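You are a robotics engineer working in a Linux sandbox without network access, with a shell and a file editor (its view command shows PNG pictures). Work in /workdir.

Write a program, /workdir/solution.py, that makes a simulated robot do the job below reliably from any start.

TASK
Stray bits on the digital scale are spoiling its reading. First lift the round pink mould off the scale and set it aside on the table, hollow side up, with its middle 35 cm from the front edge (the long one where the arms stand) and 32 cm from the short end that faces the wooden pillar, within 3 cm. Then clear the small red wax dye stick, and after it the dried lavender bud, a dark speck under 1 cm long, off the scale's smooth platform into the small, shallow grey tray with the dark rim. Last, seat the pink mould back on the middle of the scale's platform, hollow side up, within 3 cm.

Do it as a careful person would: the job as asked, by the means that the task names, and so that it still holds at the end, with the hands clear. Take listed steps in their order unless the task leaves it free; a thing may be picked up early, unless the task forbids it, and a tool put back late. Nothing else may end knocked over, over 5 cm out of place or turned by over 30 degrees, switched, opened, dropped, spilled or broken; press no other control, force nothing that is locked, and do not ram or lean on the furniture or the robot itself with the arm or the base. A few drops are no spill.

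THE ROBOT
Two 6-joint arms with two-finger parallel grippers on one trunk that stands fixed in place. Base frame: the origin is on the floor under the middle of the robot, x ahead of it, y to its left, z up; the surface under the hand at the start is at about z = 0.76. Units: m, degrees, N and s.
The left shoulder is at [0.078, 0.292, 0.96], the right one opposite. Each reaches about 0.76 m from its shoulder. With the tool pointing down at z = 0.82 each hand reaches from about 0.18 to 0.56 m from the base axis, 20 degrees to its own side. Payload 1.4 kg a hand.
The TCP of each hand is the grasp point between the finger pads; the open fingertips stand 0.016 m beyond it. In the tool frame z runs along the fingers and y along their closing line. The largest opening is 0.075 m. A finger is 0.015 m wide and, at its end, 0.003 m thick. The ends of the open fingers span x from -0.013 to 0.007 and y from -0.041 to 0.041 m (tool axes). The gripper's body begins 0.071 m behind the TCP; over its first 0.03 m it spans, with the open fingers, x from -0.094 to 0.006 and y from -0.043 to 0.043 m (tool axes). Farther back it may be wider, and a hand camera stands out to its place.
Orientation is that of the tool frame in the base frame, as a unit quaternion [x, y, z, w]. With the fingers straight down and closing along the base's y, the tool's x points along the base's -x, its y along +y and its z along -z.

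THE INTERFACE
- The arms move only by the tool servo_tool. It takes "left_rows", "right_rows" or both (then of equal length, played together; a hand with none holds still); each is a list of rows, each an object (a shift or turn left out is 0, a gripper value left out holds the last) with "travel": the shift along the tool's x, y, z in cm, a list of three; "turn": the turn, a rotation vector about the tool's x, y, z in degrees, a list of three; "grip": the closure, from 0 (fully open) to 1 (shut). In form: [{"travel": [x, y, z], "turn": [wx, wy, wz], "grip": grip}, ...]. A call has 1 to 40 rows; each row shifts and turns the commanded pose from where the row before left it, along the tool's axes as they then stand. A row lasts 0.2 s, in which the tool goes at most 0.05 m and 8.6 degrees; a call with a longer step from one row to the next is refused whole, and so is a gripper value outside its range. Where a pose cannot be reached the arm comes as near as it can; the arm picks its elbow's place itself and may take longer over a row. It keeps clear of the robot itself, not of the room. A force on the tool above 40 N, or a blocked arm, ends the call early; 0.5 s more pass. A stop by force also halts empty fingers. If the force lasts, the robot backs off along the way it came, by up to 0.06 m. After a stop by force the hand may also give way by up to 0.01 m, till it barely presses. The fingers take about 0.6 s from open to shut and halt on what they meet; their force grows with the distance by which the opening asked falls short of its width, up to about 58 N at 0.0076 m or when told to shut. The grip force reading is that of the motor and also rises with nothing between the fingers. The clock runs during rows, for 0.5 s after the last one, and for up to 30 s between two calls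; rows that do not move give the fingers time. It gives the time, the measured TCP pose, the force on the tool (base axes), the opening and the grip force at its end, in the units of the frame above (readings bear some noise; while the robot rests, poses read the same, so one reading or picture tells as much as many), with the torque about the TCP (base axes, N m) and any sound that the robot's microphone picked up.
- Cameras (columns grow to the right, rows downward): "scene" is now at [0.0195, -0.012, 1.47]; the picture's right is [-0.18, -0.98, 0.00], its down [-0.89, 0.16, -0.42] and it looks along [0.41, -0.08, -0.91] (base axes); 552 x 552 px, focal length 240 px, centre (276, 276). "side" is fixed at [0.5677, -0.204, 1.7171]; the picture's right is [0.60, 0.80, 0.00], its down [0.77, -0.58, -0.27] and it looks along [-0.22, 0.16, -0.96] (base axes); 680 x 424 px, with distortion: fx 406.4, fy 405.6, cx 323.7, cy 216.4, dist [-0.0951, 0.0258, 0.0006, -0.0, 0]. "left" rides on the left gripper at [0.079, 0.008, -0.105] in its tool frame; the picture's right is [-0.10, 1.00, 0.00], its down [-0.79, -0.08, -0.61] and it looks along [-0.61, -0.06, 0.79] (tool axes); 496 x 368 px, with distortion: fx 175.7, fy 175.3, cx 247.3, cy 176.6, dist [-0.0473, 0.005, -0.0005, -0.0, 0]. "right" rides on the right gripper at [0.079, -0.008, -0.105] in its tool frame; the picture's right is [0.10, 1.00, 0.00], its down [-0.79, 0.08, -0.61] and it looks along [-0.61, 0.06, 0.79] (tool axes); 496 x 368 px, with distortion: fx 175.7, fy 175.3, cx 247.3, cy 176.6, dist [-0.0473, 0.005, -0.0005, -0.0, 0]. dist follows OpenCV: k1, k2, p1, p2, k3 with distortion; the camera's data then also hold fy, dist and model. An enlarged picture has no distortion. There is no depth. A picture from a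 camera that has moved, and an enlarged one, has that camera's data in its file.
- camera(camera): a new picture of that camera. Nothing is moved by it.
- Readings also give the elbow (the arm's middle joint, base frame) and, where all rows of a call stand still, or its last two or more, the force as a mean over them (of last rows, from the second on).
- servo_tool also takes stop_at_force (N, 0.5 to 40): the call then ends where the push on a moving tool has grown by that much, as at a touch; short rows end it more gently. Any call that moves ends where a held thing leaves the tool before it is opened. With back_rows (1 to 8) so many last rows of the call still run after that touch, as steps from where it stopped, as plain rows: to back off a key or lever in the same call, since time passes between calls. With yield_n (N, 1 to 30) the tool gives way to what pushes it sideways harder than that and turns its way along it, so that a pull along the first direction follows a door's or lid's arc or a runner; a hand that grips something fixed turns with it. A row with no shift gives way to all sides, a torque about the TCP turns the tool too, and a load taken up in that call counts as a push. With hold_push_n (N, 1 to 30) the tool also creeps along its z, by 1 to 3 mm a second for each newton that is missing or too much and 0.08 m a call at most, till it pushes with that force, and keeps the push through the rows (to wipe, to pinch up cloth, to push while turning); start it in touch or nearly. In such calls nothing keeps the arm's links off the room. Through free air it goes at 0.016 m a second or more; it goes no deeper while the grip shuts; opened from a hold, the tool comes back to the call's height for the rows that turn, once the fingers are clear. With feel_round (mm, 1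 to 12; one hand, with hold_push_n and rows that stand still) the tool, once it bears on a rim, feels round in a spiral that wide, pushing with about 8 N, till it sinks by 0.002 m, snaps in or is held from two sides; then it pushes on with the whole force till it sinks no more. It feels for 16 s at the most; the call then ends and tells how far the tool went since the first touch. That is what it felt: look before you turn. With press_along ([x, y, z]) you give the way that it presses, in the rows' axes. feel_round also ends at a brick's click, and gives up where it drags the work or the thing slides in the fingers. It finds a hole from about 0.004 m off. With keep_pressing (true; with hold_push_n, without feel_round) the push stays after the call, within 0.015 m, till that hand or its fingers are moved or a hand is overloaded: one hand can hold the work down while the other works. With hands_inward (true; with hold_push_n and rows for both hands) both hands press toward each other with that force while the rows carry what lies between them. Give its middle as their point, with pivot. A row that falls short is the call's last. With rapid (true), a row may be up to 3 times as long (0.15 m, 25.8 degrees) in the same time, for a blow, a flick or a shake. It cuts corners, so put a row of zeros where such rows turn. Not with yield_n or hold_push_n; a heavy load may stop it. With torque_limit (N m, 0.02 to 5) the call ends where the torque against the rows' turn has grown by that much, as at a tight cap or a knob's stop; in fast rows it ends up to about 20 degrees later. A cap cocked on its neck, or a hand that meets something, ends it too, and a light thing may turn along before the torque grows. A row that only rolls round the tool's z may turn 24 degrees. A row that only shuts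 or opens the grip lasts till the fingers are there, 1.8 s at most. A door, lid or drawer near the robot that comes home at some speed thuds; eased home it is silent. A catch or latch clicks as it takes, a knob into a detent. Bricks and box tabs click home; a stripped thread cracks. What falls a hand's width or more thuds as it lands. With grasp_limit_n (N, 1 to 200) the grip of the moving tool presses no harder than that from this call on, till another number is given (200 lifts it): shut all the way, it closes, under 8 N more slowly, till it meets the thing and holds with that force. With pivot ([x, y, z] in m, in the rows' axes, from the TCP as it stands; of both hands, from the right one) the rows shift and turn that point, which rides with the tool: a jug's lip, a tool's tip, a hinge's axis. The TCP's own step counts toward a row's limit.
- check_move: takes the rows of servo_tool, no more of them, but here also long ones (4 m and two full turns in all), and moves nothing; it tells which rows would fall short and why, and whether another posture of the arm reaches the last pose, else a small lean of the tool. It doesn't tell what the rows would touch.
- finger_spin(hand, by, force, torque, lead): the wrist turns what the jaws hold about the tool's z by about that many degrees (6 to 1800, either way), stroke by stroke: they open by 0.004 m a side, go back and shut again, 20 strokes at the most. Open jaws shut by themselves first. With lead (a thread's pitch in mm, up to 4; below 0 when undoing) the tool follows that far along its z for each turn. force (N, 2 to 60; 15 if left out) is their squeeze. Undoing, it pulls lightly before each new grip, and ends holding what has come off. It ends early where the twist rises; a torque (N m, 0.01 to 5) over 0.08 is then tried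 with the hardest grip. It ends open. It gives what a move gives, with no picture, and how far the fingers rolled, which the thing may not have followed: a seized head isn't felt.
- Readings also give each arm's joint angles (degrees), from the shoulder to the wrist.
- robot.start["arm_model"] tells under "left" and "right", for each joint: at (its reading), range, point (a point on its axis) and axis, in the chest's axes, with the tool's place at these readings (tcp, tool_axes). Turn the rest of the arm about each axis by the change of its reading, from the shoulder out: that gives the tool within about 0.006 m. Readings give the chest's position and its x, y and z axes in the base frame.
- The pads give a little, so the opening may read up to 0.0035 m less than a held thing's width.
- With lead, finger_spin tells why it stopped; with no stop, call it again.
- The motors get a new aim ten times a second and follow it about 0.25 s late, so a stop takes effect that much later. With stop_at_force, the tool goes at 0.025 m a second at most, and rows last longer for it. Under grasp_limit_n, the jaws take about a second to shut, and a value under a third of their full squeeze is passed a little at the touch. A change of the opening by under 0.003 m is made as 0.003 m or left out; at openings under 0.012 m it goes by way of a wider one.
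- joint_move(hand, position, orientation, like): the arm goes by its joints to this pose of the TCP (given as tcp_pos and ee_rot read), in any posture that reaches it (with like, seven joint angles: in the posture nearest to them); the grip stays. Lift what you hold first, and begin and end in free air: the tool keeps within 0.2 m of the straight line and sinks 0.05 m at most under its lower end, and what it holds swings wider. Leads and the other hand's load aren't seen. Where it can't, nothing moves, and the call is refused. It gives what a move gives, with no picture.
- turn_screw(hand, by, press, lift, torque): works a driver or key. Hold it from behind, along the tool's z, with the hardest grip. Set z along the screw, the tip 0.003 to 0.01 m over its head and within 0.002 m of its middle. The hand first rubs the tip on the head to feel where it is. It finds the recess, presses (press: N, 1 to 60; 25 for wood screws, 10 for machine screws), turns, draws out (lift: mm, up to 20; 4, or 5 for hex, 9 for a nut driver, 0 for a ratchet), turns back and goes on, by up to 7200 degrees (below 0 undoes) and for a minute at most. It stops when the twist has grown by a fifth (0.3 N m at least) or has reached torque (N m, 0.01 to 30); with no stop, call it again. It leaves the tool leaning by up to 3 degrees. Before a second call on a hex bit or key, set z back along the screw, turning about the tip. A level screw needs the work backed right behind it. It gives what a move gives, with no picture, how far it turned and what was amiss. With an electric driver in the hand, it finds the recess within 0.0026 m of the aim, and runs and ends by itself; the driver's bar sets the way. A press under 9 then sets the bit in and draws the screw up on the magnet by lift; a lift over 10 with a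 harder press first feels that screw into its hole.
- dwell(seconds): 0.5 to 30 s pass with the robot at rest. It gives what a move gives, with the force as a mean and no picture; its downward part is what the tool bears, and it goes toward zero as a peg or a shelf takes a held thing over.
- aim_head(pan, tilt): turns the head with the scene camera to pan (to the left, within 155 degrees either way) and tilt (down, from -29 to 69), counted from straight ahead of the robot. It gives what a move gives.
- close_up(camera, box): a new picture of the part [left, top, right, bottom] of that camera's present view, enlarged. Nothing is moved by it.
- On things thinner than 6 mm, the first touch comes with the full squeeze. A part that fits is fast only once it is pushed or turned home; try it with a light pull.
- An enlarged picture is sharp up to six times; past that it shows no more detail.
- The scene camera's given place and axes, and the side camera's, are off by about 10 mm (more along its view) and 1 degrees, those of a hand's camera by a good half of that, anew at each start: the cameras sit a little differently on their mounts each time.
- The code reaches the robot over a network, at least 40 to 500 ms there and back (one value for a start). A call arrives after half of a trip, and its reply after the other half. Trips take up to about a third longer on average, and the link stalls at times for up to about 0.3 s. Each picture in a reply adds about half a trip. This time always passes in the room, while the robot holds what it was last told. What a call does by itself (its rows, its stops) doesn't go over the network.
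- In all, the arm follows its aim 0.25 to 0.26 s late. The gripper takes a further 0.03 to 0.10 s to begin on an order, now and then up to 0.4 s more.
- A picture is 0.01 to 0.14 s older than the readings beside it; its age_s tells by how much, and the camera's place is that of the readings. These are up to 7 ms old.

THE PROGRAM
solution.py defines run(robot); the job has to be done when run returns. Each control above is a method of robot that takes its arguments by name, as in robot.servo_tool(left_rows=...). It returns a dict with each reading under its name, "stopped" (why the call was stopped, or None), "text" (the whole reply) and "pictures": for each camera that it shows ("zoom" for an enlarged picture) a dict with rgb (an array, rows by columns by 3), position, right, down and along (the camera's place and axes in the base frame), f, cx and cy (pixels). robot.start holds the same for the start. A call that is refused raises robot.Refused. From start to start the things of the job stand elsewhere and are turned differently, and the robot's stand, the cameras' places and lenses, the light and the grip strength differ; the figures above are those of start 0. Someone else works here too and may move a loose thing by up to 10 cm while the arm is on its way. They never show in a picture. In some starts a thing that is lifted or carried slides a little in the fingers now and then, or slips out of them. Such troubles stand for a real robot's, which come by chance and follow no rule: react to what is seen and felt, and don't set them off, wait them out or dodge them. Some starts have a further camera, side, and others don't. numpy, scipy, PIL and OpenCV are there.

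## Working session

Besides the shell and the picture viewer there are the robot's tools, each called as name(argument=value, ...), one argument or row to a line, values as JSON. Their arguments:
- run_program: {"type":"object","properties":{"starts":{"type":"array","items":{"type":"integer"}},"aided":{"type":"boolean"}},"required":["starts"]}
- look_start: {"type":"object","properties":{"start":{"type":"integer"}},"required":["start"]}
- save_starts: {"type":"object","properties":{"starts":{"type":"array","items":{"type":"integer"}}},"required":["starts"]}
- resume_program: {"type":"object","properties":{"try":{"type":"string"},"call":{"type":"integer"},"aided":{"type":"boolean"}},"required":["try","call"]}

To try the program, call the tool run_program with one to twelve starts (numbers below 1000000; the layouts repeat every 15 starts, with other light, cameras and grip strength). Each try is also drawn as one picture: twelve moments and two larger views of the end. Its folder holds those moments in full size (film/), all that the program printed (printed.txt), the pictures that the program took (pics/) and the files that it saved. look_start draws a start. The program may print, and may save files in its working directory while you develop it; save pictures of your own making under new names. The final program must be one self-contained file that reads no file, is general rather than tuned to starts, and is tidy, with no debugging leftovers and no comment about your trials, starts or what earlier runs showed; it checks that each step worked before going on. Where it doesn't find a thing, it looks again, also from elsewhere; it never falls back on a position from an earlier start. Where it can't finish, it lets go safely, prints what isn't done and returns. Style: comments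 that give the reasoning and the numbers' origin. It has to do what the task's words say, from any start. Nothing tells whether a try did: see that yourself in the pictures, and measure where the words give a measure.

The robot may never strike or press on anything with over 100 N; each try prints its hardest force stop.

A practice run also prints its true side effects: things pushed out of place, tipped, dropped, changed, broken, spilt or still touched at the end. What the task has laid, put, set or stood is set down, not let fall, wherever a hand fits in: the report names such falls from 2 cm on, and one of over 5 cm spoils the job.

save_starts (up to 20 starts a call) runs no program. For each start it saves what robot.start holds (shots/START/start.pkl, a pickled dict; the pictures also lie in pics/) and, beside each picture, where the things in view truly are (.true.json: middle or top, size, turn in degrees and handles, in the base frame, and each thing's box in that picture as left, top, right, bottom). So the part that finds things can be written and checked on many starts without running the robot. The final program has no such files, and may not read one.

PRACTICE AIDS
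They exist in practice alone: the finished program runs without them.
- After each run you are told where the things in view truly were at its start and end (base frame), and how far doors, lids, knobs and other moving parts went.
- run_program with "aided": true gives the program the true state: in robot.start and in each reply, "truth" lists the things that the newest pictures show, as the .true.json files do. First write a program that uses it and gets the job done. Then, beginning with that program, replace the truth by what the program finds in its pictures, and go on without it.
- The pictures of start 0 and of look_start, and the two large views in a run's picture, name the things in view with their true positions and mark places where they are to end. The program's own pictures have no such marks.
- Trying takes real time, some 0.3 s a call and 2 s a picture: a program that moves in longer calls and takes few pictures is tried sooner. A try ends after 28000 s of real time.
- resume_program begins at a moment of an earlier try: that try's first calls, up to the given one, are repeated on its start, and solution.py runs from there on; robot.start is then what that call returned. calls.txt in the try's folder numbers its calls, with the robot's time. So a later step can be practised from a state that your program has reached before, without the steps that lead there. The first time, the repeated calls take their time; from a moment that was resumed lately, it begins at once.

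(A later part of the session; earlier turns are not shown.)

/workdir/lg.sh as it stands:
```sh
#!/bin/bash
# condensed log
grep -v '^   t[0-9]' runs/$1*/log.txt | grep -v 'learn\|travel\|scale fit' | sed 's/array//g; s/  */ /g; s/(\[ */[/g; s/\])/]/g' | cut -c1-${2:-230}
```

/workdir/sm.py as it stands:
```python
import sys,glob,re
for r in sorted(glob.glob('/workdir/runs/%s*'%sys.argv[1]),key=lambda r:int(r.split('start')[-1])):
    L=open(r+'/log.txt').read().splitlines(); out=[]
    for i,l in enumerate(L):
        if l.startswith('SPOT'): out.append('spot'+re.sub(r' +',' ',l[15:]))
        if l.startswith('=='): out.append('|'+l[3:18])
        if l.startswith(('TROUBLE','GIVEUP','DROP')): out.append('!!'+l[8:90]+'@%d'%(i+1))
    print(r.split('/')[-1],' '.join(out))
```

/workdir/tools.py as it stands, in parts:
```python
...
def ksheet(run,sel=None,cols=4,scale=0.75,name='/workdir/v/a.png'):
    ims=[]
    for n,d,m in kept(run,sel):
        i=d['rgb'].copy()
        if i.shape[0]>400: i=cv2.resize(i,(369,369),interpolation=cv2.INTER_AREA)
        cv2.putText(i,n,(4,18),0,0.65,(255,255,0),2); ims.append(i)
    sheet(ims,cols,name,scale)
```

run_program(
  starts=[0,1,2,3,4,5,6,7],
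  aided=true,
)

```text
start 0: the program ran to its end; ended at 93 s after 49 calls; force stops 0; side effects: mould pink tipped; picture: runs/021_start0/film.png
truly, at the start (base frame, m): seven-petal silicone mould middle [0.4, 0.158, 0.812], turned -90.0 degrees; white desk top top [0.39, -0.2, 0.76], turned -90.0 degrees; wax dye stick middle [0.425, 0.063, 0.807], turned -90.0 degrees; small weighing tray top [0.415, -0.13, 0.763], turned -131.0 degrees; scale platform top [0.4, 0.118, 0.801], turned -90.0 degrees; digital scale middle [0.4, 0.102, 0.78], turned 0.0 degrees; tare button middle [0.35, 0.004, 0.783], slid to -0.0 (shut 0.0, open 0.002); scale power button middle [0.456, 0.005, 0.784], slid to -0.0 (shut 0.0, open 0.002); small weighing tray middle [0.415, -0.13, 0.766], turned -131.0 degrees; steel tray middle [0.625, 0.235, 0.769], turned -90.0 degrees; lockable drawer middle [0.344, -0.017, 0.64], slid to 0.0 (shut 0.0, open 0.33); large fresh five-petal wax flower middle [0.65, 0.285, 0.778], turned -90.0 degrees; five-petal silicone mould middle [0.65, 0.285, 0.777], turned -90.0 degrees; wax rose middle [0.55, 0.415, 0.775], turned -90.0 degrees; wax dye stick middle [0.693, 0.053, 0.77], turned -87.0 degrees; blue hand fan rotor middle [0.659, -0.165, 0.803], turned to 0.0 degrees (shut 0.0, open 360.0)
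truly, at the end (base frame, m): seven-petal silicone mould middle [0.262, 0.145, 0.771], turned -105.0 degrees; white desk top top [0.39, -0.2, 0.76], turned -90.0 degrees; wax dye stick middle [0.437, 0.091, 0.807], turned -88.0 degrees; small weighing tray top [0.415, -0.13, 0.763], turned -131.0 degrees; dried lavender bud middle [0.36, 0.068, 0.802], turned -90.0 degrees; scale platform top [0.4, 0.118, 0.801], turned -90.0 degrees; wax rose middle [0.55, 0.415, 0.775], turned -90.0 degrees; wax blossom middle [0.485, 0.661, 0.767], turned -95.0 degrees; wax pumpkin middle [0.482, 0.699, 0.771], turned -102.0 degrees; wax star middle [0.536, 0.656, 0.765], turned -93.0 degrees; digital scale middle [0.4, 0.102, 0.78], turned 0.0 degrees; wax daisy middle [0.486, 0.741, 0.765], turned -84.0 degrees; wax medallion middle [0.537, 0.71, 0.766], turned -99.0 degrees; wax bear middle [0.588, 0.662, 0.77], turned -79.0 degrees; drawer key middle [0.672, 0.465, 0.762], turned -70.0 degrees; large fresh five-petal wax flower middle [0.65, 0.285, 0.778], turned -90.0 degrees
truly, parts that move: tare button slides from 0 (shut) to 2 (open) mm: -0 at the start, -0 to -0 on the way, -0 at the end; scale power button slides from 0 (shut) to 2 (open) mm: -0 at the start, -0 to -0 on the way, -0 at the end; lockable drawer slides from 0 (shut) to 330 (open) mm: 0 at the start, 0 to 0 on the way, 0 at the end; blue hand fan rotor turns from 0 (shut) to 360 (open) degrees: 0 at the start, 0 to 0 on the way, 0 at the end
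Looking again, as dropped on purpose.
Giving up, as the mould lies hollow side down. Not done: set the mould aside; clear the stick into the tray; clear the bud into the tray; seat the mould on the scale; see that stick and bud have stayed in the tray.

start 1: the program ran to its end; ended at 463 s after 319 calls; force stops 0; side effects: none; picture: runs/021_start1/film.png
truly, at the start (base frame, m): seven-petal silicone mould middle [0.35, 0.108, 0.812], turned -90.0 degrees; white desk top top [0.34, -0.25, 0.76], turned -90.0 degrees; wax dye stick middle [0.375, 0.013, 0.807], turned -90.0 degrees; small weighing tray top [0.258, -0.11, 0.763], turned -86.0 degrees; scale platform top [0.35, 0.068, 0.801], turned -90.0 degrees; scale power button middle [0.406, -0.045, 0.784], slid to -0.0 (shut 0.0, open 0.002); tare button middle [0.3, -0.046, 0.783], slid to -0.0 (shut 0.0, open 0.002); small weighing tray middle [0.258, -0.11, 0.766], turned -86.0 degrees; digital scale middle [0.35, 0.052, 0.78], turned 0.0 degrees; blue hand fan middle [0.611, -0.254, 0.792], turned -87.0 degrees; blue hand fan button middle [0.611, -0.263, 0.808], slid to -0.0 (shut 0.0, open 0.002); black hand fan rotor middle [0.662, -0.209, 0.844], turned to 0.0 degrees (shut 0.0, open 360.0); modelling tool middle [0.619, -0.079, 0.77], turned -84.0 degrees; black hand fan button middle [0.652, -0.252, 0.829], slid to -0.0 (shut 0.0, open 0.002); black hand fan middle [0.651, -0.258, 0.831], turned -103.0 degrees; slotted basket middle [0.631, -0.288, 0.795], turned -90.0 degrees
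truly, at the end (base frame, m): seven-petal silicone mould middle [0.353, 0.064, 0.812], turned -110.0 degrees; white desk top top [0.34, -0.25, 0.76], turned -90.0 degrees; wax dye stick middle [0.261, -0.101, 0.77], turned -82.0 degrees; small weighing tray top [0.258, -0.11, 0.763], turned -85.0 degrees; dried lavender bud middle [0.285, -0.126, 0.766], turned -29.0 degrees; scale platform top [0.35, 0.067, 0.801], turned -90.0 degrees; wax rose middle [0.5, 0.365, 0.775], turned -90.0 degrees; wax blossom middle [0.435, 0.611, 0.767], turned -95.0 degrees; wax pumpkin middle [0.432, 0.649, 0.771], turned -102.0 degrees; wax star middle [0.486, 0.606, 0.765], turned -93.0 degrees; wax daisy middle [0.436, 0.691, 0.765], turned -84.0 degrees; wax medallion middle [0.487, 0.66, 0.766], turned -99.0 degrees; wax bear middle [0.538, 0.612, 0.77], turned -79.0 degrees; wax peony middle [0.536, 0.653, 0.77], turned -110.0 degrees; small wax daisy middle [0.479, 0.699, 0.765], turned -96.0 degrees; drawer key middle [0.621, 0.415, 0.762], turned -70.0 degrees
truly, parts that move: scale power button slides from 0 (shut) to 2 (open) mm: -0 at the start, -0 to -0 on the way, -0 at the end; tare button slides from 0 (shut) to 2 (open) mm: -0 at the start, -0 to -0 on the way, -0 at the end; blue hand fan button slides from 0 (shut) to 2 (open) mm: -0 at the start, -0 to -0 on the way, -0 at the end; black hand fan rotor turns from 0 (shut) to 360 (open) degrees: 0 at the start, 0 to 0 on the way, 0 at the end; black hand fan button slides from 0 (shut) to 2 (open) mm: -0 at the start, -0 to -0 on the way, -0 at the end
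Looking again, as dropped on purpose.
Looking again, as the mould keeps moving.
Looking again, as dropped on purpose.
Looking again, as dropped on purpose.
All is done.

start 2: the program ran to its end; ended at 387 s after 235 calls; force stops 0; side effects: mould pink tipped; picture: runs/021_start2/film.png
truly, at the start (base frame, m): seven-petal silicone mould middle [0.4, 0.158, 0.812], turned -90.0 degrees; white desk top top [0.39, -0.2, 0.76], turned -90.0 degrees; wax dye stick middle [0.425, 0.063, 0.807], turned -90.0 degrees; small weighing tray top [0.483, -0.177, 0.763], turned -145.0 degrees; scale platform top [0.4, 0.118, 0.801], turned -90.0 degrees; tare button middle [0.35, 0.004, 0.783], slid to -0.0 (shut 0.0, open 0.002); small weighing tray middle [0.483, -0.177, 0.766], turned -145.0 degrees; scale power button middle [0.456, 0.005, 0.784], slid to -0.0 (shut 0.0, open 0.002); digital scale middle [0.4, 0.102, 0.78], turned 0.0 degrees; lockable drawer middle [0.344, -0.017, 0.64], slid to 0.0 (shut 0.0, open 0.33); wax rose middle [0.55, 0.415, 0.775], turned -90.0 degrees; wax blossom middle [0.485, 0.661, 0.767], turned -95.0 degrees; wax pumpkin middle [0.482, 0.699, 0.771], turned -102.0 degrees; blue hand fan rotor middle [0.659, -0.165, 0.803], turned to 0.0 degrees (shut 0.0, open 360.0); wax star middle [0.536, 0.656, 0.765], turned -93.0 degrees; blue hand fan middle [0.661, -0.204, 0.792], turned -87.0 degrees
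truly, at the end (base frame, m): seven-petal silicone mould middle [0.298, 0.137, 0.791], turned -105.0 degrees; white desk top top [0.39, -0.2, 0.76], turned -90.0 degrees; wax dye stick middle [0.425, 0.063, 0.807], turned -90.0 degrees; small weighing tray top [0.483, -0.177, 0.763], turned -145.0 degrees; dried lavender bud middle [0.36, 0.068, 0.802], turned -90.0 degrees; scale platform top [0.4, 0.118, 0.801], turned -90.0 degrees; wax rose middle [0.55, 0.415, 0.775], turned -90.0 degrees; wax blossom middle [0.485, 0.661, 0.767], turned -95.0 degrees; wax pumpkin middle [0.482, 0.699, 0.771], turned -102.0 degrees; wax star middle [0.536, 0.656, 0.765], turned -93.0 degrees; wax daisy middle [0.486, 0.741, 0.765], turned -84.0 degrees; digital scale middle [0.4, 0.102, 0.78], turned 0.0 degrees; wax medallion middle [0.537, 0.71, 0.766], turned -99.0 degrees; drawer key middle [0.672, 0.465, 0.762], turned -70.0 degrees; small weighing tray middle [0.483, -0.177, 0.766], turned -145.0 degrees; small wax daisy middle [0.529, 0.749, 0.765], turned -96.0 degrees
truly, parts that move: tare button slides from 0 (shut) to 2 (open) mm: -0 at the start, -0 to -0 on the way, -0 at the end; scale power button slides from 0 (shut) to 2 (open) mm: -0 at the start, -0 to -0 on the way, -0 at the end; lockable drawer slides from 0 (shut) to 330 (open) mm: 0 at the start, 0 to 0 on the way, 0 at the end; blue hand fan rotor turns from 0 (shut) to 360 (open) degrees: 0 at the start, 0 to 0 on the way, 0 at the end
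Looking again, as dropped on purpose.
Looking again, as the mould keeps moving.
Looking again, as a finger has landed on something.
Looking again, as a finger has landed on something.
Looking again, as the mould keeps moving.
Looking again, as a finger has landed on something.
Looking again, as a finger has landed on something.
Looking again, as a finger has landed on something.
Giving up, as eight tries were not enough. Not done: set the mould aside; clear the stick into the tray; clear the bud into the tray; seat the mould on the scale; see that stick and bud have stayed in the tray.

start 3: the program ran to its end; ended at 469 s after 214 calls; force stops 0; side effects: none; picture: runs/021_start3/film.png
truly, at the start (base frame, m): seven-petal silicone mould middle [0.35, 0.158, 0.812], turned -90.0 degrees; white desk top top [0.34, -0.2, 0.76], turned -90.0 degrees; wax dye stick middle [0.375, 0.063, 0.807], turned -90.0 degrees; small weighing tray top [0.456, -0.185, 0.763], turned -153.0 degrees; scale platform top [0.35, 0.118, 0.801], turned -90.0 degrees; digital scale middle [0.35, 0.102, 0.78], turned 0.0 degrees; small weighing tray middle [0.456, -0.185, 0.766], turned -153.0 degrees; scale power button middle [0.406, 0.005, 0.784], slid to -0.0 (shut 0.0, open 0.002); tare button middle [0.3, 0.004, 0.783], slid to -0.0 (shut 0.0, open 0.002); steel tray middle [0.575, 0.235, 0.769], turned -90.0 degrees; blue hand fan rotor middle [0.609, -0.165, 0.803], turned to 0.0 degrees (shut 0.0, open 360.0); blue hand fan middle [0.611, -0.204, 0.792], turned -87.0 degrees; large fresh five-petal wax flower middle [0.6, 0.285, 0.778], turned -90.0 degrees; five-petal silicone mould middle [0.6, 0.285, 0.777], turned -90.0 degrees; stick box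 middle [0.609, -0.277, 0.775], turned -90.0 degrees; small five-petal silicone mould middle [0.609, -0.308, 0.798], turned -90.0 degrees
truly, at the end (base frame, m): seven-petal silicone mould middle [0.481, -0.073, 0.771], turned -102.0 degrees; white desk top top [0.34, -0.2, 0.76], turned -90.0 degrees; wax dye stick middle [0.257, 0.056, 0.788], turned -110.0 degrees; small weighing tray top [0.456, -0.185, 0.763], turned -153.0 degrees; dried lavender bud middle [0.31, 0.068, 0.802], turned -90.0 degrees; scale platform top [0.35, 0.118, 0.801], turned -90.0 degrees; wax rose middle [0.5, 0.415, 0.775], turned -90.0 degrees; wax blossom middle [0.435, 0.661, 0.767], turned -95.0 degrees; wax pumpkin middle [0.432, 0.699, 0.771], turned -102.0 degrees; wax star middle [0.486, 0.656, 0.765], turned -93.0 degrees; drawer key middle [0.622, 0.465, 0.762], turned -70.0 degrees; wax bear middle [0.538, 0.662, 0.77], turned -79.0 degrees; wax medallion middle [0.487, 0.71, 0.766], turned -99.0 degrees; wax daisy middle [0.436, 0.741, 0.765], turned -84.0 degrees; large fresh five-petal wax flower middle [0.6, 0.285, 0.778], turned -90.0 degrees; five-petal silicone mould middle [0.6, 0.285, 0.777], turned -90.0 degrees
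truly, parts that move: scale power button slides from 0 (shut) to 2 (open) mm: -0 at the start, -0 to -0 on the way, -0 at the end; tare button slides from 0 (shut) to 2 (open) mm: -0 at the start, -0 to -0 on the way, -0 at the end; blue hand fan rotor turns from 0 (shut) to 360 (open) degrees: 0 at the start, 0 to 0 on the way, 0 at the end; black hand fan rotor turns from 0 (shut) to 360 (open) degrees: 0 at the start, 0 to 0 on the way, 0 at the end
Looking again, as dropped on purpose.
Looking again, as dropped on purpose.
Looking again, as the stick is not where it was.
Looking again, as the stick is not where it was.
Looking again, as the stick is not where it was.
Looking again, as the stick is not where it was.
Looking again, as the stick is not where it was.
Looking again, as the stick is not where it was.
Looking again, as the stick is not where it was.
Giving up, as eight tries were not enough. Not done: clear the stick into the tray; clear the bud into the tray; seat the mould on the scale; see that stick and bud have stayed in the tray.

start 4: the program ran to its end; ended at 359 s after 256 calls; force stops 0; side effects: none; picture: runs/021_start4/film.png
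truly, at the start (base frame, m): seven-petal silicone mould middle [0.4, 0.058, 0.812], turned -90.0 degrees; white desk top top [0.39, -0.3, 0.76], turned -90.0 degrees; wax dye stick middle [0.425, -0.037, 0.807], turned -90.0 degrees; small weighing tray top [0.299, -0.262, 0.763], turned 137.0 degrees; scale platform top [0.4, 0.018, 0.801], turned -90.0 degrees; digital scale middle [0.4, 0.002, 0.78], turned 0.0 degrees; small weighing tray middle [0.299, -0.262, 0.766], turned 137.0 degrees; tare button middle [0.35, -0.096, 0.783], slid to -0.0 (shut 0.0, open 0.002); scale power button middle [0.456, -0.095, 0.784], slid to -0.0 (shut 0.0, open 0.002); blue hand fan button middle [0.661, -0.313, 0.808], slid to -0.0 (shut 0.0, open 0.002); blue hand fan rotor middle [0.659, -0.265, 0.803], turned to 0.0 degrees (shut 0.0, open 360.0); blue hand fan middle [0.661, -0.304, 0.792], turned -87.0 degrees; small five-petal silicone mould middle [0.659, -0.408, 0.798], turned -90.0 degrees; stick box middle [0.659, -0.377, 0.775], turned -90.0 degrees; black hand fan button middle [0.702, -0.303, 0.829], slid to -0.0 (shut 0.0, open 0.002); slotted basket middle [0.681, -0.338, 0.795], turned -90.0 degrees
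truly, at the end (base frame, m): seven-petal silicone mould middle [0.405, 0.017, 0.812], turned -94.0 degrees; white desk top top [0.39, -0.3, 0.76], turned -90.0 degrees; wax dye stick middle [0.306, -0.265, 0.77], turned -42.0 degrees; small weighing tray top [0.3, -0.265, 0.763], turned 137.0 degrees; dried lavender bud middle [0.268, -0.275, 0.765], turned -132.0 degrees; scale platform top [0.4, 0.018, 0.801], turned -90.0 degrees; small weighing tray middle [0.3, -0.265, 0.766], turned 137.0 degrees; wax blossom middle [0.485, 0.561, 0.767], turned -95.0 degrees; wax pumpkin middle [0.482, 0.599, 0.771], turned -102.0 degrees; wax star middle [0.536, 0.556, 0.765], turned -93.0 degrees; wax daisy middle [0.486, 0.641, 0.765], turned -84.0 degrees; wax rose middle [0.55, 0.315, 0.775], turned -90.0 degrees; wax medallion middle [0.537, 0.61, 0.766], turned -99.0 degrees; wax leaf middle [0.486, 0.688, 0.765], turned -103.0 degrees; small wax daisy middle [0.529, 0.649, 0.765], turned -96.0 degrees; wax bear middle [0.588, 0.562, 0.77], turned -79.0 degrees
truly, parts that move: tare button slides from 0 (shut) to 2 (open) mm: -0 at the start, -0 to -0 on the way, -0 at the end; scale power button slides from 0 (shut) to 2 (open) mm: -0 at the start, -0 to -0 on the way, -0 at the end; blue hand fan button slides from 0 (shut) to 2 (open) mm: -0 at the start, -0 to -0 on the way, -0 at the end; blue hand fan rotor turns from 0 (shut) to 360 (open) degrees: 0 at the start, 0 to 0 on the way, 0 at the end; black hand fan button slides from 0 (shut) to 2 (open) mm: -0 at the start, -0 to -0 on the way, -0 at the end; lockable drawer slides from 0 (shut) to 330 (open) mm: 0 at the start, 0 to 0 on the way, 0 at the end; black hand fan rotor turns from 0 (shut) to 360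 (open) degrees: 0 at the start, 0 to 0 on the way, 0 at the end
Looking again, as dropped on purpose.
Looking again, as dropped on purpose.
Looking again, as dropped on purpose.
All is done.

start 5: the program ran to its end; ended at 413 s after 293 calls; force stops 0; side effects: none; picture: runs/021_start5/film.png
truly, at the start (base frame, m): seven-petal silicone mould middle [0.4, 0.108, 0.812], turned -90.0 degrees; white desk top top [0.39, -0.25, 0.76], turned -90.0 degrees; wax dye stick middle [0.425, 0.013, 0.807], turned -90.0 degrees; small weighing tray top [0.309, -0.225, 0.763], turned 80.0 degrees; scale platform top [0.4, 0.068, 0.801], turned -90.0 degrees; digital scale middle [0.4, 0.052, 0.78], turned 0.0 degrees; tare button middle [0.35, -0.046, 0.783], slid to -0.0 (shut 0.0, open 0.002); small weighing tray middle [0.309, -0.225, 0.766], turned 80.0 degrees; scale power button middle [0.456, -0.045, 0.784], slid to -0.0 (shut 0.0, open 0.002); lockable drawer middle [0.344, -0.067, 0.64], slid to 0.0 (shut 0.0, open 0.33); steel tray middle [0.625, 0.185, 0.769], turned -90.0 degrees; wax rose middle [0.55, 0.365, 0.775], turned -90.0 degrees; large fresh five-petal wax flower middle [0.65, 0.235, 0.778], turned -90.0 degrees; five-petal silicone mould middle [0.65, 0.235, 0.777], turned -90.0 degrees; blue hand fan rotor middle [0.659, -0.215, 0.803], turned to 0.0 degrees (shut 0.0, open 360.0); blue hand fan middle [0.661, -0.254, 0.792], turned -87.0 degrees
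truly, at the end (base frame, m): seven-petal silicone mould middle [0.403, 0.071, 0.812], turned -148.0 degrees; white desk top top [0.39, -0.25, 0.76], turned -90.0 degrees; wax dye stick middle [0.312, -0.219, 0.77], turned -95.0 degrees; small weighing tray top [0.308, -0.225, 0.763], turned 81.0 degrees; dried lavender bud middle [0.336, -0.248, 0.765], turned -102.0 degrees; scale platform top [0.4, 0.068, 0.801], turned -90.0 degrees; small weighing tray middle [0.308, -0.225, 0.766], turned 81.0 degrees; wax blossom middle [0.485, 0.611, 0.767], turned -95.0 degrees; wax rose middle [0.55, 0.365, 0.775], turned -90.0 degrees; wax pumpkin middle [0.482, 0.649, 0.771], turned -102.0 degrees; wax star middle [0.536, 0.606, 0.765], turned -93.0 degrees; wax daisy middle [0.486, 0.691, 0.765], turned -84.0 degrees; wax medallion middle [0.537, 0.66, 0.766], turned -99.0 degrees; wax bear middle [0.588, 0.612, 0.77], turned -79.0 degrees; small wax daisy middle [0.529, 0.699, 0.765], turned -96.0 degrees; wax leaf middle [0.486, 0.738, 0.765], turned -103.0 degrees
truly, parts that move: tare button slides from 0 (shut) to 2 (open) mm: -0 at the start, -0 to -0 on the way, -0 at the end; scale power button slides from 0 (shut) to 2 (open) mm: -0 at the start, -0 to -0 on the way, -0 at the end; lockable drawer slides from 0 (shut) to 330 (open) mm: 0 at the start, 0 to 0 on the way, 0 at the end; blue hand fan rotor turns from 0 (shut) to 360 (open) degrees: 0 at the start, 0 to 0 on the way, 0 at the end; black hand fan rotor turns from 0 (shut) to 360 (open) degrees: 0 at the start, 0 to 0 on the way, 0 at the end; black hand fan button slides from 0 (shut) to 2 (open) mm: -0 at the start, -0 to -0 on the way, -0 at the end
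Looking again, as dropped on purpose.
Looking again, as dropped on purpose.
Looking again, as dropped on purpose.
All is done.

start 6: the program ran to its end; ended at 771 s after 448 calls; force stops 0; side effects: none; picture: runs/021_start6/film.png
truly, at the start (base frame, m): seven-petal silicone mould middle [0.35, 0.158, 0.812], turned -90.0 degrees; white desk top top [0.34, -0.2, 0.76], turned -90.0 degrees; wax dye stick middle [0.375, 0.063, 0.807], turned -90.0 degrees; small weighing tray top [0.381, -0.177, 0.763], turned -140.0 degrees; scale platform top [0.35, 0.118, 0.801], turned -90.0 degrees; digital scale middle [0.35, 0.102, 0.78], turned 0.0 degrees; small weighing tray middle [0.381, -0.177, 0.766], turned -140.0 degrees; tare button middle [0.3, 0.004, 0.783], slid to -0.0 (shut 0.0, open 0.002); scale power button middle [0.406, 0.005, 0.784], slid to -0.0 (shut 0.0, open 0.002); blue hand fan rotor middle [0.609, -0.165, 0.803], turned to 0.0 degrees (shut 0.0, open 360.0); blue hand fan middle [0.611, -0.204, 0.792], turned -87.0 degrees; steel tray middle [0.575, 0.235, 0.769], turned -90.0 degrees; black hand fan rotor middle [0.662, -0.159, 0.844], turned to 0.0 degrees (shut 0.0, open 360.0); black hand fan button middle [0.652, -0.202, 0.829], slid to -0.0 (shut 0.0, open 0.002); black hand fan middle [0.651, -0.208, 0.831], turned -103.0 degrees; modelling tool middle [0.619, -0.029, 0.77], turned -84.0 degrees
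truly, at the end (base frame, m): seven-petal silicone mould middle [0.483, -0.069, 0.771], turned -136.0 degrees; white desk top top [0.34, -0.2, 0.76], turned -90.0 degrees; wax dye stick middle [0.387, -0.181, 0.77], turned 38.0 degrees; small weighing tray top [0.384, -0.176, 0.763], turned -140.0 degrees; dried lavender bud middle [0.263, -0.005, 0.761], turned -148.0 degrees; scale platform top [0.35, 0.118, 0.801], turned -90.0 degrees; wax rose middle [0.5, 0.415, 0.775], turned -90.0 degrees; wax blossom middle [0.435, 0.661, 0.767], turned -95.0 degrees; wax star middle [0.486, 0.656, 0.765], turned -93.0 degrees; wax pumpkin middle [0.432, 0.699, 0.771], turned -102.0 degrees; drawer key middle [0.622, 0.465, 0.762], turned -70.0 degrees; wax bear middle [0.538, 0.662, 0.77], turned -79.0 degrees; small weighing tray middle [0.384, -0.176, 0.766], turned -140.0 degrees; wax medallion middle [0.487, 0.71, 0.766], turned -99.0 degrees; wax daisy middle [0.436, 0.741, 0.765], turned -84.0 degrees; large fresh five-petal wax flower middle [0.6, 0.285, 0.778], turned -90.0 degrees
truly, parts that move: tare button slides from 0 (shut) to 2 (open) mm: -0 at the start, -0 to -0 on the way, -0 at the end; scale power button slides from 0 (shut) to 2 (open) mm: -0 at the start, -0 to -0 on the way, -0 at the end; blue hand fan rotor turns from 0 (shut) to 360 (open) degrees: 0 at the start, 0 to 0 on the way, 0 at the end; black hand fan rotor turns from 0 (shut) to 360 (open) degrees: 0 at the start, 0 to 0 on the way, 0 at the end; black hand fan button slides from 0 (shut) to 2 (open) mm: -0 at the start, -0 to -0 on the way, -0 at the end
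Looking again, as dropped on purpose.
Looking again, as dropped on purpose.
Looking again, as dropped on purpose.
Looking again, as the fingers do not find the ground at the bud.
Looking again, as the fingers do not find the ground at the bud.
Looking again, as the fingers do not find the ground at the bud.
Looking again, as the fingers do not find the ground at the bud.
Looking again, as the fingers do not find the ground at the bud.
Looking again, as the fingers do not find the ground at the bud.
Looking again, as the fingers do not find the ground at the bud.
Giving up, as eight tries were not enough. Not done: clear the bud into the tray; seat the mould on the scale; see that stick and bud have stayed in the tray.

start 7: the program ran to its end; ended at 513 s after 302 calls; force stops 0; side effects: none; picture: runs/021_start7/film.png
truly, at the start (base frame, m): seven-petal silicone mould middle [0.4, 0.108, 0.812], turned -90.0 degrees; white desk top top [0.39, -0.25, 0.76], turned -90.0 degrees; wax dye stick middle [0.425, 0.013, 0.807], turned -90.0 degrees; small weighing tray top [0.453, -0.275, 0.763], turned 78.0 degrees; scale platform top [0.4, 0.068, 0.801], turned -90.0 degrees; digital scale middle [0.4, 0.053, 0.78], turned 0.0 degrees; tare button middle [0.35, -0.046, 0.783], slid to -0.0 (shut 0.0, open 0.002); scale power button middle [0.456, -0.045, 0.784], slid to -0.0 (shut 0.0, open 0.002); small weighing tray middle [0.453, -0.275, 0.766], turned 78.0 degrees; blue hand fan rotor middle [0.659, -0.215, 0.803], turned to 0.0 degrees (shut 0.0, open 360.0); steel tray middle [0.625, 0.185, 0.769], turned -90.0 degrees; blue hand fan middle [0.661, -0.254, 0.792], turned -87.0 degrees; small five-petal silicone mould middle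 [0.66, -0.358, 0.798], turned -90.0 degrees; stick box middle [0.66, -0.327, 0.775], turned -90.0 degrees; black hand fan rotor middle [0.712, -0.209, 0.844], turned to 0.0 degrees (shut 0.0, open 360.0); black hand fan middle [0.701, -0.258, 0.831], turned -103.0 degrees
truly, at the end (base frame, m): seven-petal silicone mould middle [0.405, 0.069, 0.812], turned -118.0 degrees; white desk top top [0.39, -0.25, 0.76], turned -90.0 degrees; wax dye stick middle [0.459, -0.271, 0.77], turned -108.0 degrees; small weighing tray top [0.452, -0.279, 0.763], turned 78.0 degrees; dried lavender bud middle [0.421, -0.288, 0.765], turned 168.0 degrees; scale platform top [0.4, 0.068, 0.801], turned -90.0 degrees; wax blossom middle [0.485, 0.611, 0.767], turned -95.0 degrees; wax rose middle [0.55, 0.365, 0.775], turned -90.0 degrees; wax pumpkin middle [0.482, 0.649, 0.771], turned -102.0 degrees; small weighing tray middle [0.452, -0.279, 0.766], turned 78.0 degrees; wax star middle [0.536, 0.606, 0.765], turned -93.0 degrees; wax daisy middle [0.486, 0.691, 0.765], turned -84.0 degrees; wax medallion middle [0.536, 0.66, 0.766], turned -99.0 degrees; wax bear middle [0.588, 0.612, 0.77], turned -79.0 degrees; small wax daisy middle [0.529, 0.699, 0.765], turned -96.0 degrees; wax leaf middle [0.486, 0.738, 0.765], turned -103.0 degrees
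truly, parts that move: tare button slides from 0 (shut) to 2 (open) mm: -0 at the start, -0 to -0 on the way, -0 at the end; scale power button slides from 0 (shut) to 2 (open) mm: -0 at the start, -0 to -0 on the way, -0 at the end; blue hand fan rotor turns from 0 (shut) to 360 (open) degrees: 0 at the start, 0 to 0 on the way, 0 at the end; black hand fan rotor turns from 0 (shut) to 360 (open) degrees: 0 at the start, 0 to 0 on the way, 0 at the end; lockable drawer slides from 0 (shut) to 330 (open) mm: 0 at the start, 0 to 0 on the way, 0 at the end; blue hand fan button slides from 0 (shut) to 2 (open) mm: -0 at the start, -0 to -0 on the way, -0 at the end
Looking again, as dropped on purpose.
Looking again, as dropped on purpose.
Looking again, as dropped on purpose.
All is done.
```

```bash
cd /workdir && python sm.py 021; ./lg.sh 021_start6 200 | tail -60 | head -50
```

```text
021_start0 spot [ 128. -190. -41.] |set the mould a !! mould at [-90.9  22.1  31.2] off 19@60 !!dropped on purpose@62 !!he mould lies hollow side down@68
021_start1 spot [ 132. -188. -41.] |set the mould a !! mould at [-77.4  27.5  31.2] off 5@58 !!dropped on purpose@60 !!the mould keeps moving@116 |clear the stick !! stick at [-53.2 -48.1  28.5] off -18@228 !!dropped on purpose@230 |clear the bud i !! bud at [ -93.4 -156.5   -5. ] off 61@309 !!dropped on purpose@311 |seat the mould  |see that stick 
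021_start2 spot [ 124.7 -192.2 -41. ] |set the mould a !! mould at [-89.2  25.9  31.3] off 18@59 !!dropped on purpose@61 !!the mould keeps moving@96 !!a finger has landed on something@136 !!a finger has landed on something@180 !!the mould keeps moving@218 !!a finger has landed on something@241 !!a finger has landed on something@267 !!a finger has landed on something@294 !!ight tries were not enough@302
021_start3 spot [ 133.3 -187.7 -41. ] |set the mould a !! mould at [-94.3  21.4  31.3] off 22@59 !!dropped on purpose@61 |clear the stick !! stick at [-61.1 -90.6  26.4] off -5@174 !!dropped on purpose@176 !!the stick is not where it was@189 !!the stick is not where it was@204 !!the stick is not where it was@219 !!the stick is not where it was@234 !!the stick is not where it was@249 !!the stick is not where it was@264 !!the stick is not where it was@279 !!ight tries were not enough@287
021_start4 spot [ 135.3 -187.7 -41. ] |set the mould a !! mould at [-75.8  26.5  31.3] off 4@58 !!dropped on purpose@60 |clear the stick !! stick at [-74.7 -44.2  29.4] off 3@146 !!dropped on purpose@148 |clear the bud i !! bud at [-115.2 -143.7  -21. ] off 48@226 !!dropped on purpose@228 |seat the mould  |see that stick 
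021_start5 spot [ 130. -190. -41.] |set the mould a !! mould at [-93.   43.8  31.1] off 21@66 !!dropped on purpose@68 |clear the stick !! stick at [-82.2 -35.4  26.5] off 10@184 !!dropped on purpose@186 |clear the bud i !! bud at [-134.6 -212.5  -21. ] off 118@271 !!dropped on purpose@273 |seat the mould  |see that stick 
021_start6 spot [ 130. -190. -41.] |set the mould a !! mould at [-93.7  24.2  31.3] off 22@59 !!dropped on purpose@61 |clear the stick !! stick at [-26.6 -88.5  26.4] off -7@186 !!dropped on purpose@188 |clear the bud i !! bud at [ -83.2 -130.4   20. ] off 35@286 !!dropped on purpose@288 !!the fingers do not find the ground at the bud@324 !!the fingers do not find the ground at the bud@356 !!the fingers do not find the ground at the bud@385 !!the fingers do not find the ground at the bud@415 !!the fingers do not find the ground at the bud@446 !!the fingers do not find the ground at the bud@484 !!the fingers do not find the ground at the bud@513 !!ight tries were not enough@520
021_start7 spot [ 130. -190. -41.] |set the mould a !! mould at [-84.   47.8  31.1] off 12@69 !!dropped on purpose@71 |clear the stick !! stick at [-59.4 -30.4  26.4] off -12@183 !!dropped on purpose@185 |clear the bud i !! bud at [ -37.  -239.8  -21. ] off 145@266 !!dropped on purpose@268 |seat the mould  |see that stick 
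SURVEY {'tray': ([378.2, -164.1, 760. ], -50.4), 'mould': ([483.7, -56. , 760. ], 0.0), 'stick': ([316.6, 66.1, 801. ], 176.8), 'bud': ([308.5, 81.6, 801. ], 84.1)} marks 0
 choose stick cost 27 [ 381. -159.6 765. ] yaw -50 0
 choose stick cost 27 [324. 63.7 803. ] yaw 162 0
 inspect stick ([313.6, 64.6, 803.2], 177.2) was ([316.6, 66.1, 801. ], 176.8)
 neighbour bud ([306.7, 80.4, 801. ], 89.4) was ([308.5, 81.6, 801. ], 84.1)
 inspect stick ([314.1, 64.7, 802.1], 177.1) was ([313. , 64.8, 801. ], 177.2)
 neighbour bud None was ([306.7, 80.4, 801. ], 89.4)
 choose stick cost 27 [ 381. -159.6 765. ] yaw -50 0
 route [-28.4 -69.1] [-74.9 -48.6] [-134.9 -48.7] [-104.7 -168.7] [ 32.1 -291.2]
 inspect tray ([376.4, -168.3, 760. ], -51.4) was ([378.2, -164.1, 760. ], -50.4)
 choose stick cost 27 [ 379.2 -163.8 765. ] yaw -51 0
 set down True [-0.3 0.5 -1.2]
SURVEY {'tray': ([381.5, -163.1, 760. ], -50.1), 'mould': ([483.7, -56. , 760. ], 0.0), 'stick': ([388.6, -169.7, 763. ], 127.7), 'bud': ([308.7, 82.7, 801. ], 89.5)} marks 0
== clear the bud into the tray
 choose bud cost 2 [308.6 76.8 801. ] yaw 90 3
 inspect bud ([307.7, 83.7, 801. ], 91.3) was ([308.7, 82.7, 801. ], 89.5)
 inspect bud ([308.2, 83.5, 801. ], 89.7) was ([307.7, 83.7, 801. ], 91.3)
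 inspect bud ([308.6, 84. , 801. ], 86.6) was ([308.2, 83.5, 801. ], 89.7)
 bud miss [ 0.2 -0.6 -0.4]
 choose bud cost 87 [ 367.3 -124.3 763. ] yaw -50 3
 route [-40. -53.] [-134.9 -78.7] [ 18.4 -256. ]
DROP bud at [ -83.2 -130.4 20. ] off 35
TROUBLE dropped on purpose
SURVEY {'tray': ([381.5, -163.2, 760. ], -50.1), 'mould': ([483.7, -56. , 760. ], 0.0), 'stick': ([388.7, -169.7, 763. ], 127.8), 'bud': ([262.2, 7.8, 760. ], -146.5)} marks 0
 choose bud cost 90 [267.9 6.6 760. ] yaw -191 3
 inspect bud ([260.1, 6. , 760. ], -147.9) was ([262.2, 7.8, 760. ], -146.5)
 inspect bud ([259.5, 5.9, 760. ], -148.8) was ([260.1, 6. , 760. ], -147.9)
TROUBLE the fingers do not find the ground at the bud
SURVEY {'tray': ([381.5, -163.1, 760. ], -50.2), 'mould': ([483.7, -56. , 760. ], 0.0), 'stick': ([388.6, -169.7, 763. ], 127.7), 'bud': ([262.2, 7.8, 760. ], -145.3)} marks 0
 choose bud cost 76 [268. 6.7 760. ] yaw -190 3
 inspect bud ([259.8, 6.2, 760. ], -148.6) was ([262.2, 7.8, 760. ], -145.3)
 inspect bud ([259.4, 5.5, 760. ], -150.0) was ([259.8, 6.2, 760. ], -148.6)
TROUBLE the fingers do not find the ground at the bud
SURVEY {'tray': ([381.4, -163.2, 760. ], -50.3), 'mould': ([483.7, -56. , 760. ], 0.0), 'stick': ([388.6, -169.7, 763. ], 127.7), 'bud': ([262.2, 7.8, 760. ], -146.3)} marks 0
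 choose bud cost 88 [267.9 6.6 760. ] yaw -191 3
 inspect bud ([259.7, 6.1, 760. ], -146.0) was ([262.2, 7.8, 760. ], -146.3)
 inspect bud ([259.7, 5.9, 760. ], -150.2) was ([259.7, 6.1, 760. ], -146.0)
TROUBLE the fingers do not find the ground at the bud
SURVEY {'tray': ([381.4, -163.1, 760. ], -50.4), 'mould': ([483.7, -56. , 760. ], 0.0), 'stick': ([388.7, -169.7, 763. ], 127.7), 'bud': ([262.3, 7.8, 760. ], -145.2)} marks 0
 choose bud cost 75 [268. 6.8 760. ] yaw -190 3
 inspect bud ([259.3, 6.2, 760. ], -146.6) was ([262.3, 7.8, 760. ], -145.2)
 inspect bud ([260. , 5.1, 760. ], -148.9) was ([259.3, 6.2, 760. ], -146.6)
TROUBLE the fingers do not find the ground at the bud
SURVEY {'tray': ([381.3, -163.2, 760. ], -50.1), 'mould': ([483.7, -56. , 760. ], 0.0), 'stick': ([388.7, -169.7, 763. ], 127.8), 'bud': ([262.2, 7.8, 760. ], -145.7)} marks 0
 choose bud cost 80 [267.9 6.7 760. ] yaw -191 3
 inspect bud ([259.6, 6.1, 760. ], -150.1) was ([262.2, 7.8, 760. ], -145.7)
 inspect bud ([259.6, 5.7, 760. ], -149.0) was ([259.6, 6.1, 760. ], -150.1)
TROUBLE the fingers do not find the ground at the bud
SURVEY {'tray': ([381.4, -163.2, 760. ], -50.3), 'mould': ([483.7, -56. , 760. ], 0.0), 'stick': ([388.6, -169.7, 763. ], 127.8), 'bud': ([262.2, 7.8, 760. ], -145.3)} marks 0
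 choose bud cost 75 [268. 6.7 760. ] yaw -190 3
```

```bash
cd /workdir && cat tools.py dev.py r1.py f6.py; ls runs/021_start6 | head -100 | tr '\n' ' '
```

```text
import pickle, json, numpy as np, cv2
def load(s): return pickle.load(open(f'/workdir/shots/{s}/start.pkl','rb'))
def truth(s):
    out={}
    for c in ['scene','side','left','right']:
        try: t=json.load(open(f'/workdir/shots/{s}/pics/000_{c}.true.json'))
        except: continue
        for th in t['things']:
            k=th['name']+('_top' if 'top' in th else '')
            th=dict(th); th.pop('box',None)
            out.setdefault(k,[])
            if th not in out[k]: out[k].append(th)
    return out
def sheet(ims,cols,name,scale=1):
    h=max(i.shape[0] for i in ims); w=max(i.shape[1] for i in ims)
    rows=(len(ims)+cols-1)//cols
    S=np.zeros((rows*h,cols*w,3),np.uint8)
    for k,i in enumerate(ims):
        if i.ndim==2: i=np.dstack([i]*3)
        S[k//cols*h:k//cols*h+i.shape[0],k%cols*w:k%cols*w+i.shape[1]]=i
    if scale!=1: S=cv2.resize(S,None,fx=scale,fy=scale,interpolation=cv2.INTER_AREA if scale<1 else cv2.INTER_CUBIC)
    cv2.imwrite(name,S[:,:,::-1])
import glob,os
def rd(f): return cv2.imread(f)[:,:,::-1].copy()
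def pic(f):
    d=json.load(open(f[:-4]+'.json')); d={k:(np.array(v) if isinstance(v,list) else v) for k,v in d.items()}; d['rgb']=rd(f); return d
def runsheet(run,name,cols=3,sel=None,scale=1):
    fs=[f for f in sorted(glob.glob(f'/workdir/runs/{run}/pics/*.png')) if not os.path.basename(f).startswith('000')]
    if sel is not None: fs=[fs[i] for i in sel] if not isinstance(sel,slice) else fs[sel]
    ims=[]
    for f in fs:
        i=rd(f); cv2.putText(i,os.path.basename(f)[:-4],(4,16),0,0.55,(255,255,0),2); ims.append(i)
    sheet(ims,cols,name,scale)
def data(run): return pickle.load(open(f'/workdir/runs/{run}/data.pkl','rb'))
def projn(p,X):
    d=np.asarray(X)-p['position']; z=d@p['along']
    return np.stack([p['cx']+p['f']*(d@p['right'])/z,p['cy']+p['f']*(d@p['down'])/z],-1)
def ortho(p,o,eu,ev,nu,nv):
    U,V=np.meshgrid(np.arange(nu),np.arange(nv))
    X=np.asarray(o)+U[...,None]*np.asarray(eu)+V[...,None]*np.asarray(ev)
    uv=projn(p,X).astype(np.float32)
    return cv2.remap(p['rgb'],uv[...,0],uv[...,1],cv2.INTER_CUBIC)
def kept(run,sel=None):
    out=[]
    for f in sorted(glob.glob(f'/workdir/runs/{run}/k[0-9]*.pkl')):
        n=os.path.basename(f)[1:-4]
        if sel is None or any(x in n for x in sel): out.append((n,)+pickle.load(open(f,'rb'))[1:])
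    return out
def ksheet(run,sel=None,cols=4,scale=0.75,name='/workdir/v/a.png'):
    ims=[]
    for n,d,m in kept(run,sel):
        i=d['rgb'].copy()
        if i.shape[0]>400: i=cv2.resize(i,(369,369),interpolation=cv2.INTER_AREA)
        cv2.putText(i,n,(4,18),0,0.65,(255,255,0),2); ims.append(i)
    sheet(ims,cols,name,scale)
import glob
from tools import *
for f in sorted(glob.glob('/workdir/src/[a-y]_*.py')): exec(compile(open(f).read(),f,'exec'))
np.set_printoptions(precision=1,suppress=True)
def mkview(d):
    v=View.__new__(View); v.__dict__=dict(d); v.rgb=d['rgb'].astype(np.float32); return v
def mkthing(d):
    s=d['size']; s=next((x for x in (MOULD,STICK,BUD,TRAY) if np.allclose(x,s)),s); return Thing(d['foot'],d['yaw'],s)
LOG=set()
def log(*a):
    if a[0] in LOG: print(*a)
def keep(*a,**k): pass
def show(t): return None if t is None else (t.foot * 1000, round(float(t.yaw), 1), round(float(t.slope)))
from dev import *
import time
class R:
    def __init__(s,st): s.start=st
    def camera(s,camera): return {'pictures':{'right':s.start['pictures']['right']}}
def mk(s):
    st=load(s); T=truth(s); job=Job(R(st))
    c=np.array(T['scale platform_top'][0]['top']); job.scale=Scale(c,0)
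    tr=T['small weighing tray'][0]
    job.things={'tray':Thing(at_height(tr['centre'],TABLE),tr['yaw']+90,TRAY),'mould':Thing(c+[0,0.04,0],0,MOULD),'stick':Thing(c+[0.025,-0.055,0],0,STICK),'bud':Thing(c+[-0.04,-0.05,0],90,BUD)}
    job.front=(np.array([1.,0,0]),c[0]-0.22); job.spot=at_height(c+[0.13,-0.188,0],TABLE)
    return job
if __name__=='__main__':
  ims=[]
  for s in range(15):
    job=mk(s); c=job.scale.middle; print(s,c*1000)
    im=np.full((380,520,3),255,np.uint8)
    P=lambda p:np.int32(np.stack([130-(p[...,1]-c[1])*1000,170-(p[...,0]-c[0])*1000],-1))
    for t in job.obstacles()+[job.scale.panel]:
        cv2.polylines(im,[P(t.world(np.array([[1,1,0],[1,-1,0],[-1,-1,0],[-1,1,0]])*t.size/2))],True,(0,0,0))
    t=time.time()
    for name,a,b,col in (('mould',job.things['mould'].foot,job.spot,(255,0,200)),('stick',job.things['stick'].foot,job.things['tray'].foot,(255,0,0)),('bud',job.things['bud'].foot,job.things['tray'].foot,(0,0,255)),('mould',job.spot,c,(0,160,0))):
        job.holding=name; w=job.route(a,b); job.things[name]=replace(job.things[name],foot=b); cv2.polylines(im,[P(w)],False,col,2)
    print(time.time()-t); cv2.putText(im,str(s),(4,18),0,0.65,(0,0,0),2); ims.append(im)
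  sheet(ims,5,'v/a.png',0.65)
from reg import *
import dev
dev.LOG.add('mouldfit')
run=sys.argv[1]; scale=scale_of(run)
for n,d,m in kept(run,sys.argv[2:]):
    print(n); print('  ->',show(find_mould(mkview(d),m['known']['foot'] if 'known' in m else scale.middle,scale)))
calls.txt film film.png k001_wide.pkl k002_close.pkl k003_calib.pkl k004_calib.pkl k005_calib.pkl k006_mould.pkl k007_around.pkl k008_mould.pkl k009_around.pkl k010_mould.pkl k011_wide.pkl k012_close.pkl k013_wide.pkl k014_close.pkl k015_mould.pkl k016_mould.pkl k017_mould.pkl k018_wide.pkl k019_close.pkl k020_stick.pkl k021_around.pkl k022_stick.pkl k023_around.pkl k024_stick.pkl k025_around.pkl k026_wide.pkl k027_close.pkl k028_stick.pkl k029_around.pkl k030_stick.pkl k031_around.pkl k032_tray.pkl k033_wide.pkl k034_close.pkl k035_bud.pkl k036_bud.pkl k037_bud.pkl k038_wide.pkl k039_close.pkl k040_trayz.pkl k041_bud.pkl k042_bud.pkl k043_wide.pkl k044_close.pkl k045_trayz.pkl k046_bud.pkl k047_bud.pkl k048_wide.pkl k049_close.pkl k050_trayz.pkl k051_bud.pkl k052_bud.pkl k053_wide.pkl k054_close.pkl k055_trayz.pkl k056_bud.pkl k057_bud.pkl k058_wide.pkl k059_close.pkl k060_trayz.pkl k061_bud.pkl k062_bud.pkl k063_wide.pkl k064_close.pkl k065_trayz.pkl k066_bud.pkl k067_bud.pkl k068_wide.pkl k069_close.pkl k070_trayz.pkl k071_bud.pkl k072_bud.pkl k073_wide.pkl k074_close.pkl k075_trayz.pkl log.txt pics printed.txt solution.py 
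```

```bash
cd /workdir && sed -n 292,325p runs/021_start6/log.txt | sed 's/array//g; s/  */ /g' | cut -c1-260; python -c "
from tools import *
ksheet('021_start6',['038','041','042'],3,1)"
```

```text
 t387 n23 tip [ 199.1 -448. 913.7] yaw -31 tilt 0.2 roll -0.2 lag [-6. 1.9 -1.4] el 120 Fz -0.7 gap 28.3 0.1 
SURVEY {'tray': (([ 381.5, -163.2, 760. ]), -50.1), 'mould': (([483.7, -56. , 760. ]), 0.0), 'stick': (([ 388.7, -169.7, 763. ]), 127.8), 'bud': (([262.2, 7.8, 760. ]), -146.5)} marks 0
 choose bud cost 90 [267.9 6.6 760. ] yaw -191 3
 travel [ 199.1 -448. 913.7] [267.9 6.6 836. ] yaw -191 tilt 3 top 914
 t402 n45 tip [256.8 -72.2 817.7] yaw 145 tilt 2.0 roll -0.0 lag [-10.8 -78.8 -20.2] el 125 Fz 0.3 gap 28.3 0.0 
 t404 n45 tip [270. 3.3 835.1] yaw 167 tilt 2.7 roll 0.0 lag [ 2.1 -3.3 -0.9] el 108 Fz 0.0 gap 28.3 0.0 
 t405 n1 tip [269.7 4.4 835.4] yaw 168 tilt 2.6 roll -0.1 lag [ 1.8 -2.3 -0.6] el 108 Fz 0.4 gap 19.3 0.1 
 inspect bud (([260.1, 6. , 760. ]), -147.9) was (([262.2, 7.8, 760. ]), -146.5)
 t407 n2 tip [269.4 6.2 824. ] yaw 168 tilt 2.6 roll -0.5 lag [ 3.9 -0.5 3.1] el 109 Fz 1.0 gap 19.3 0.0 
 t408 n2 tip [267.5 5.8 808.9] yaw 168 tilt 2.6 roll -0.5 lag [4.2 0.1 2.9] el 111 Fz 2.2 gap 19.3 0.1 
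 t409 n2 tip [266.3 5.9 793.9] yaw 168 tilt 2.7 roll -0.3 lag [4.1 1.1 2.9] el 112 Fz 2.2 gap 19.3 0.1 
 t410 n2 tip [266.3 6.1 790.7] yaw 168 tilt 2.6 roll -0.5 lag [ 4.4 2. 10.6] el 113 Fz 1.2 gap 19.3 0.1 right hand out of reach, approached as far as the arm can: row 2 (row 2: the arm would meet the robot's body; short by 0.006 m and 0.0 degrees)
 t411 n1 tip [266.2 6. 790.6] yaw 168 tilt 2.7 roll -0.3 lag [-0. -0.1 9.3] el 113 Fz 2.5 gap 19.3 0.0 right hand out of reach, approached as far as the arm can: row 1 (row 1: the arm would meet the robot's body; short by 0.009 m and 0.0 degrees)
 t412 n1 tip [266.1 6. 790.6] yaw 168 tilt 2.7 roll -0.3 lag [-0.1 0. 9.3] el 113 Fz 1.2 gap 19.3 0.1 right hand out of reach, approached as far as the arm can: row 1 (row 1: the arm would meet the robot's body; short by 0.009 m and 0.0 degrees)
 t413 n1 tip [266.1 5.9 790.5] yaw 168 tilt 2.7 roll -0.3 lag [ 0. -0.1 9.2] el 113 Fz 1.1 gap 19.3 0.0 right hand out of reach, approached as far as the arm can: row 1 (row 1: the arm would meet the robot's body; short by 0.009 m and 0.0 degrees)
 t415 n4 tip [263.4 0.4 816.1] yaw 168 tilt 3.0 roll 1.1 lag [ -3. -5.8 -10.2] el 110 Fz -1.9 gap 19.3 0.2 
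 inspect bud (([259.5, 5.9, 760. ]), -148.8) was (([260.1, 6. , 760. ]), -147.9)
 t416 n1 tip [265.8 7.7 820.9] yaw 168 tilt 2.9 roll 0.1 lag [-1.8 -3.1 -5.2] el 109 Fz -1.2 gap 19.3 0.0 
 t417 n1 tip [266.3 7.7 821. ] yaw 168 tilt 2.9 roll 0.0 lag [-0.7 -0.4 -3.7] el 109 Fz 0.9 gap 19.3 0.1 
 t418 n1 tip [263.6 1.6 816.7] yaw 168 tilt 3.1 roll 0.7 lag [-2.4 -1.9 -6.7] el 110 Fz -1.6 gap 19.3 0.1 
 t419 n1 tip [264.1 1.9 817. ] yaw 168 tilt 2.9 roll 0.7 lag [-2.7 -4.6 -6.3] el 110 Fz -0.6 gap 19.3 0.1 
 t420 n1 tip [266. 8.1 819.8] yaw 168 tilt 2.8 roll 0.0 lag [-1.9 -2.9 -3. ] el 109 Fz 0.2 gap 19.3 0.1 
 t421 n1 tip [266.7 8.2 819.8] yaw 168 tilt 2.8 roll 0.0 lag [-0.6 0.2 -1.8] el 109 Fz 0.9 gap 19.3 0.0 
 t422 n1 tip [263.4 0.4 813.8] yaw 168 tilt 3.0 roll 1.0 lag [-2.6 -2.1 -7. ] el 111 Fz -0.4 gap 19.3 0.1 
 t423 n1 tip [263.3 1. 814.1] yaw 168 tilt 3.0 roll 1.0 lag [-3.8 -5.6 -7.4] el 110 Fz -1.7 gap 19.3 0.0 
 t424 n1 tip [267.3 10.1 818.3] yaw 168 tilt 2.8 roll 0.0 lag [-1.3 -2.3 -3.5] el 108 Fz 0.5 gap 19.3 0.1 
 t425 n1 tip [265.4 6.2 815.5] yaw 168 tilt 3.0 roll 0.5 lag [-1.9 -1.2 -5.7] el 109 Fz -0.5 gap 19.3 0.0 
 t426 n2 tip [265.8 6.7 806. ] yaw 168 tilt 2.7 roll -0.2 lag [-1.3 0.2 -0.2] el 111 Fz 1.7 gap 19.3 0.1 
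 t427 n2 tip [264.9 5. 790.9] yaw 168 tilt 2.8 roll -0.1 lag [-1.7 -0.1 -0.4] el 113 Fz 2.4 gap 19.3 0.0 
 t428 n2 tip [264.9 5. 790.3] yaw 168 tilt 2.8 roll -0.1 lag [-1.9 0.1 14. ] el 113 Fz 2.0 gap 19.3 0.1 right hand out of reach, approached as far as the arm can: row 1 (row 1: the arm would meet the robot's body; short by 0.007 m and 0.0 degrees)
 t429 n2 tip [264.9 5. 790.3] yaw 168 tilt 2.8 roll -0.1 lag [ 0. 0. 15.] el 113 Fz 1.5 gap 19.3 0.1 right hand out of reach, approached as far as the arm can: row 1 (row 1: the arm would meet the robot's body; short by 0.008 m and 0.0 degrees)
 t431 n3 tip [262.9 -0.1 806.5] yaw 168 tilt 3.1 roll 1.1 lag [-2.2 -5.3 -9.5] el 111 Fz -2.1 gap 19.3 0.0 
TROUBLE the fingers do not find the ground at the bud
 t432 n1 tip [263.3 0.2 807.5] yaw 169 tilt 3.1 roll 1.2 lag [-1.8 -5. -8.4] el 111 Fz -1.8 gap 31.4 0.0 
```

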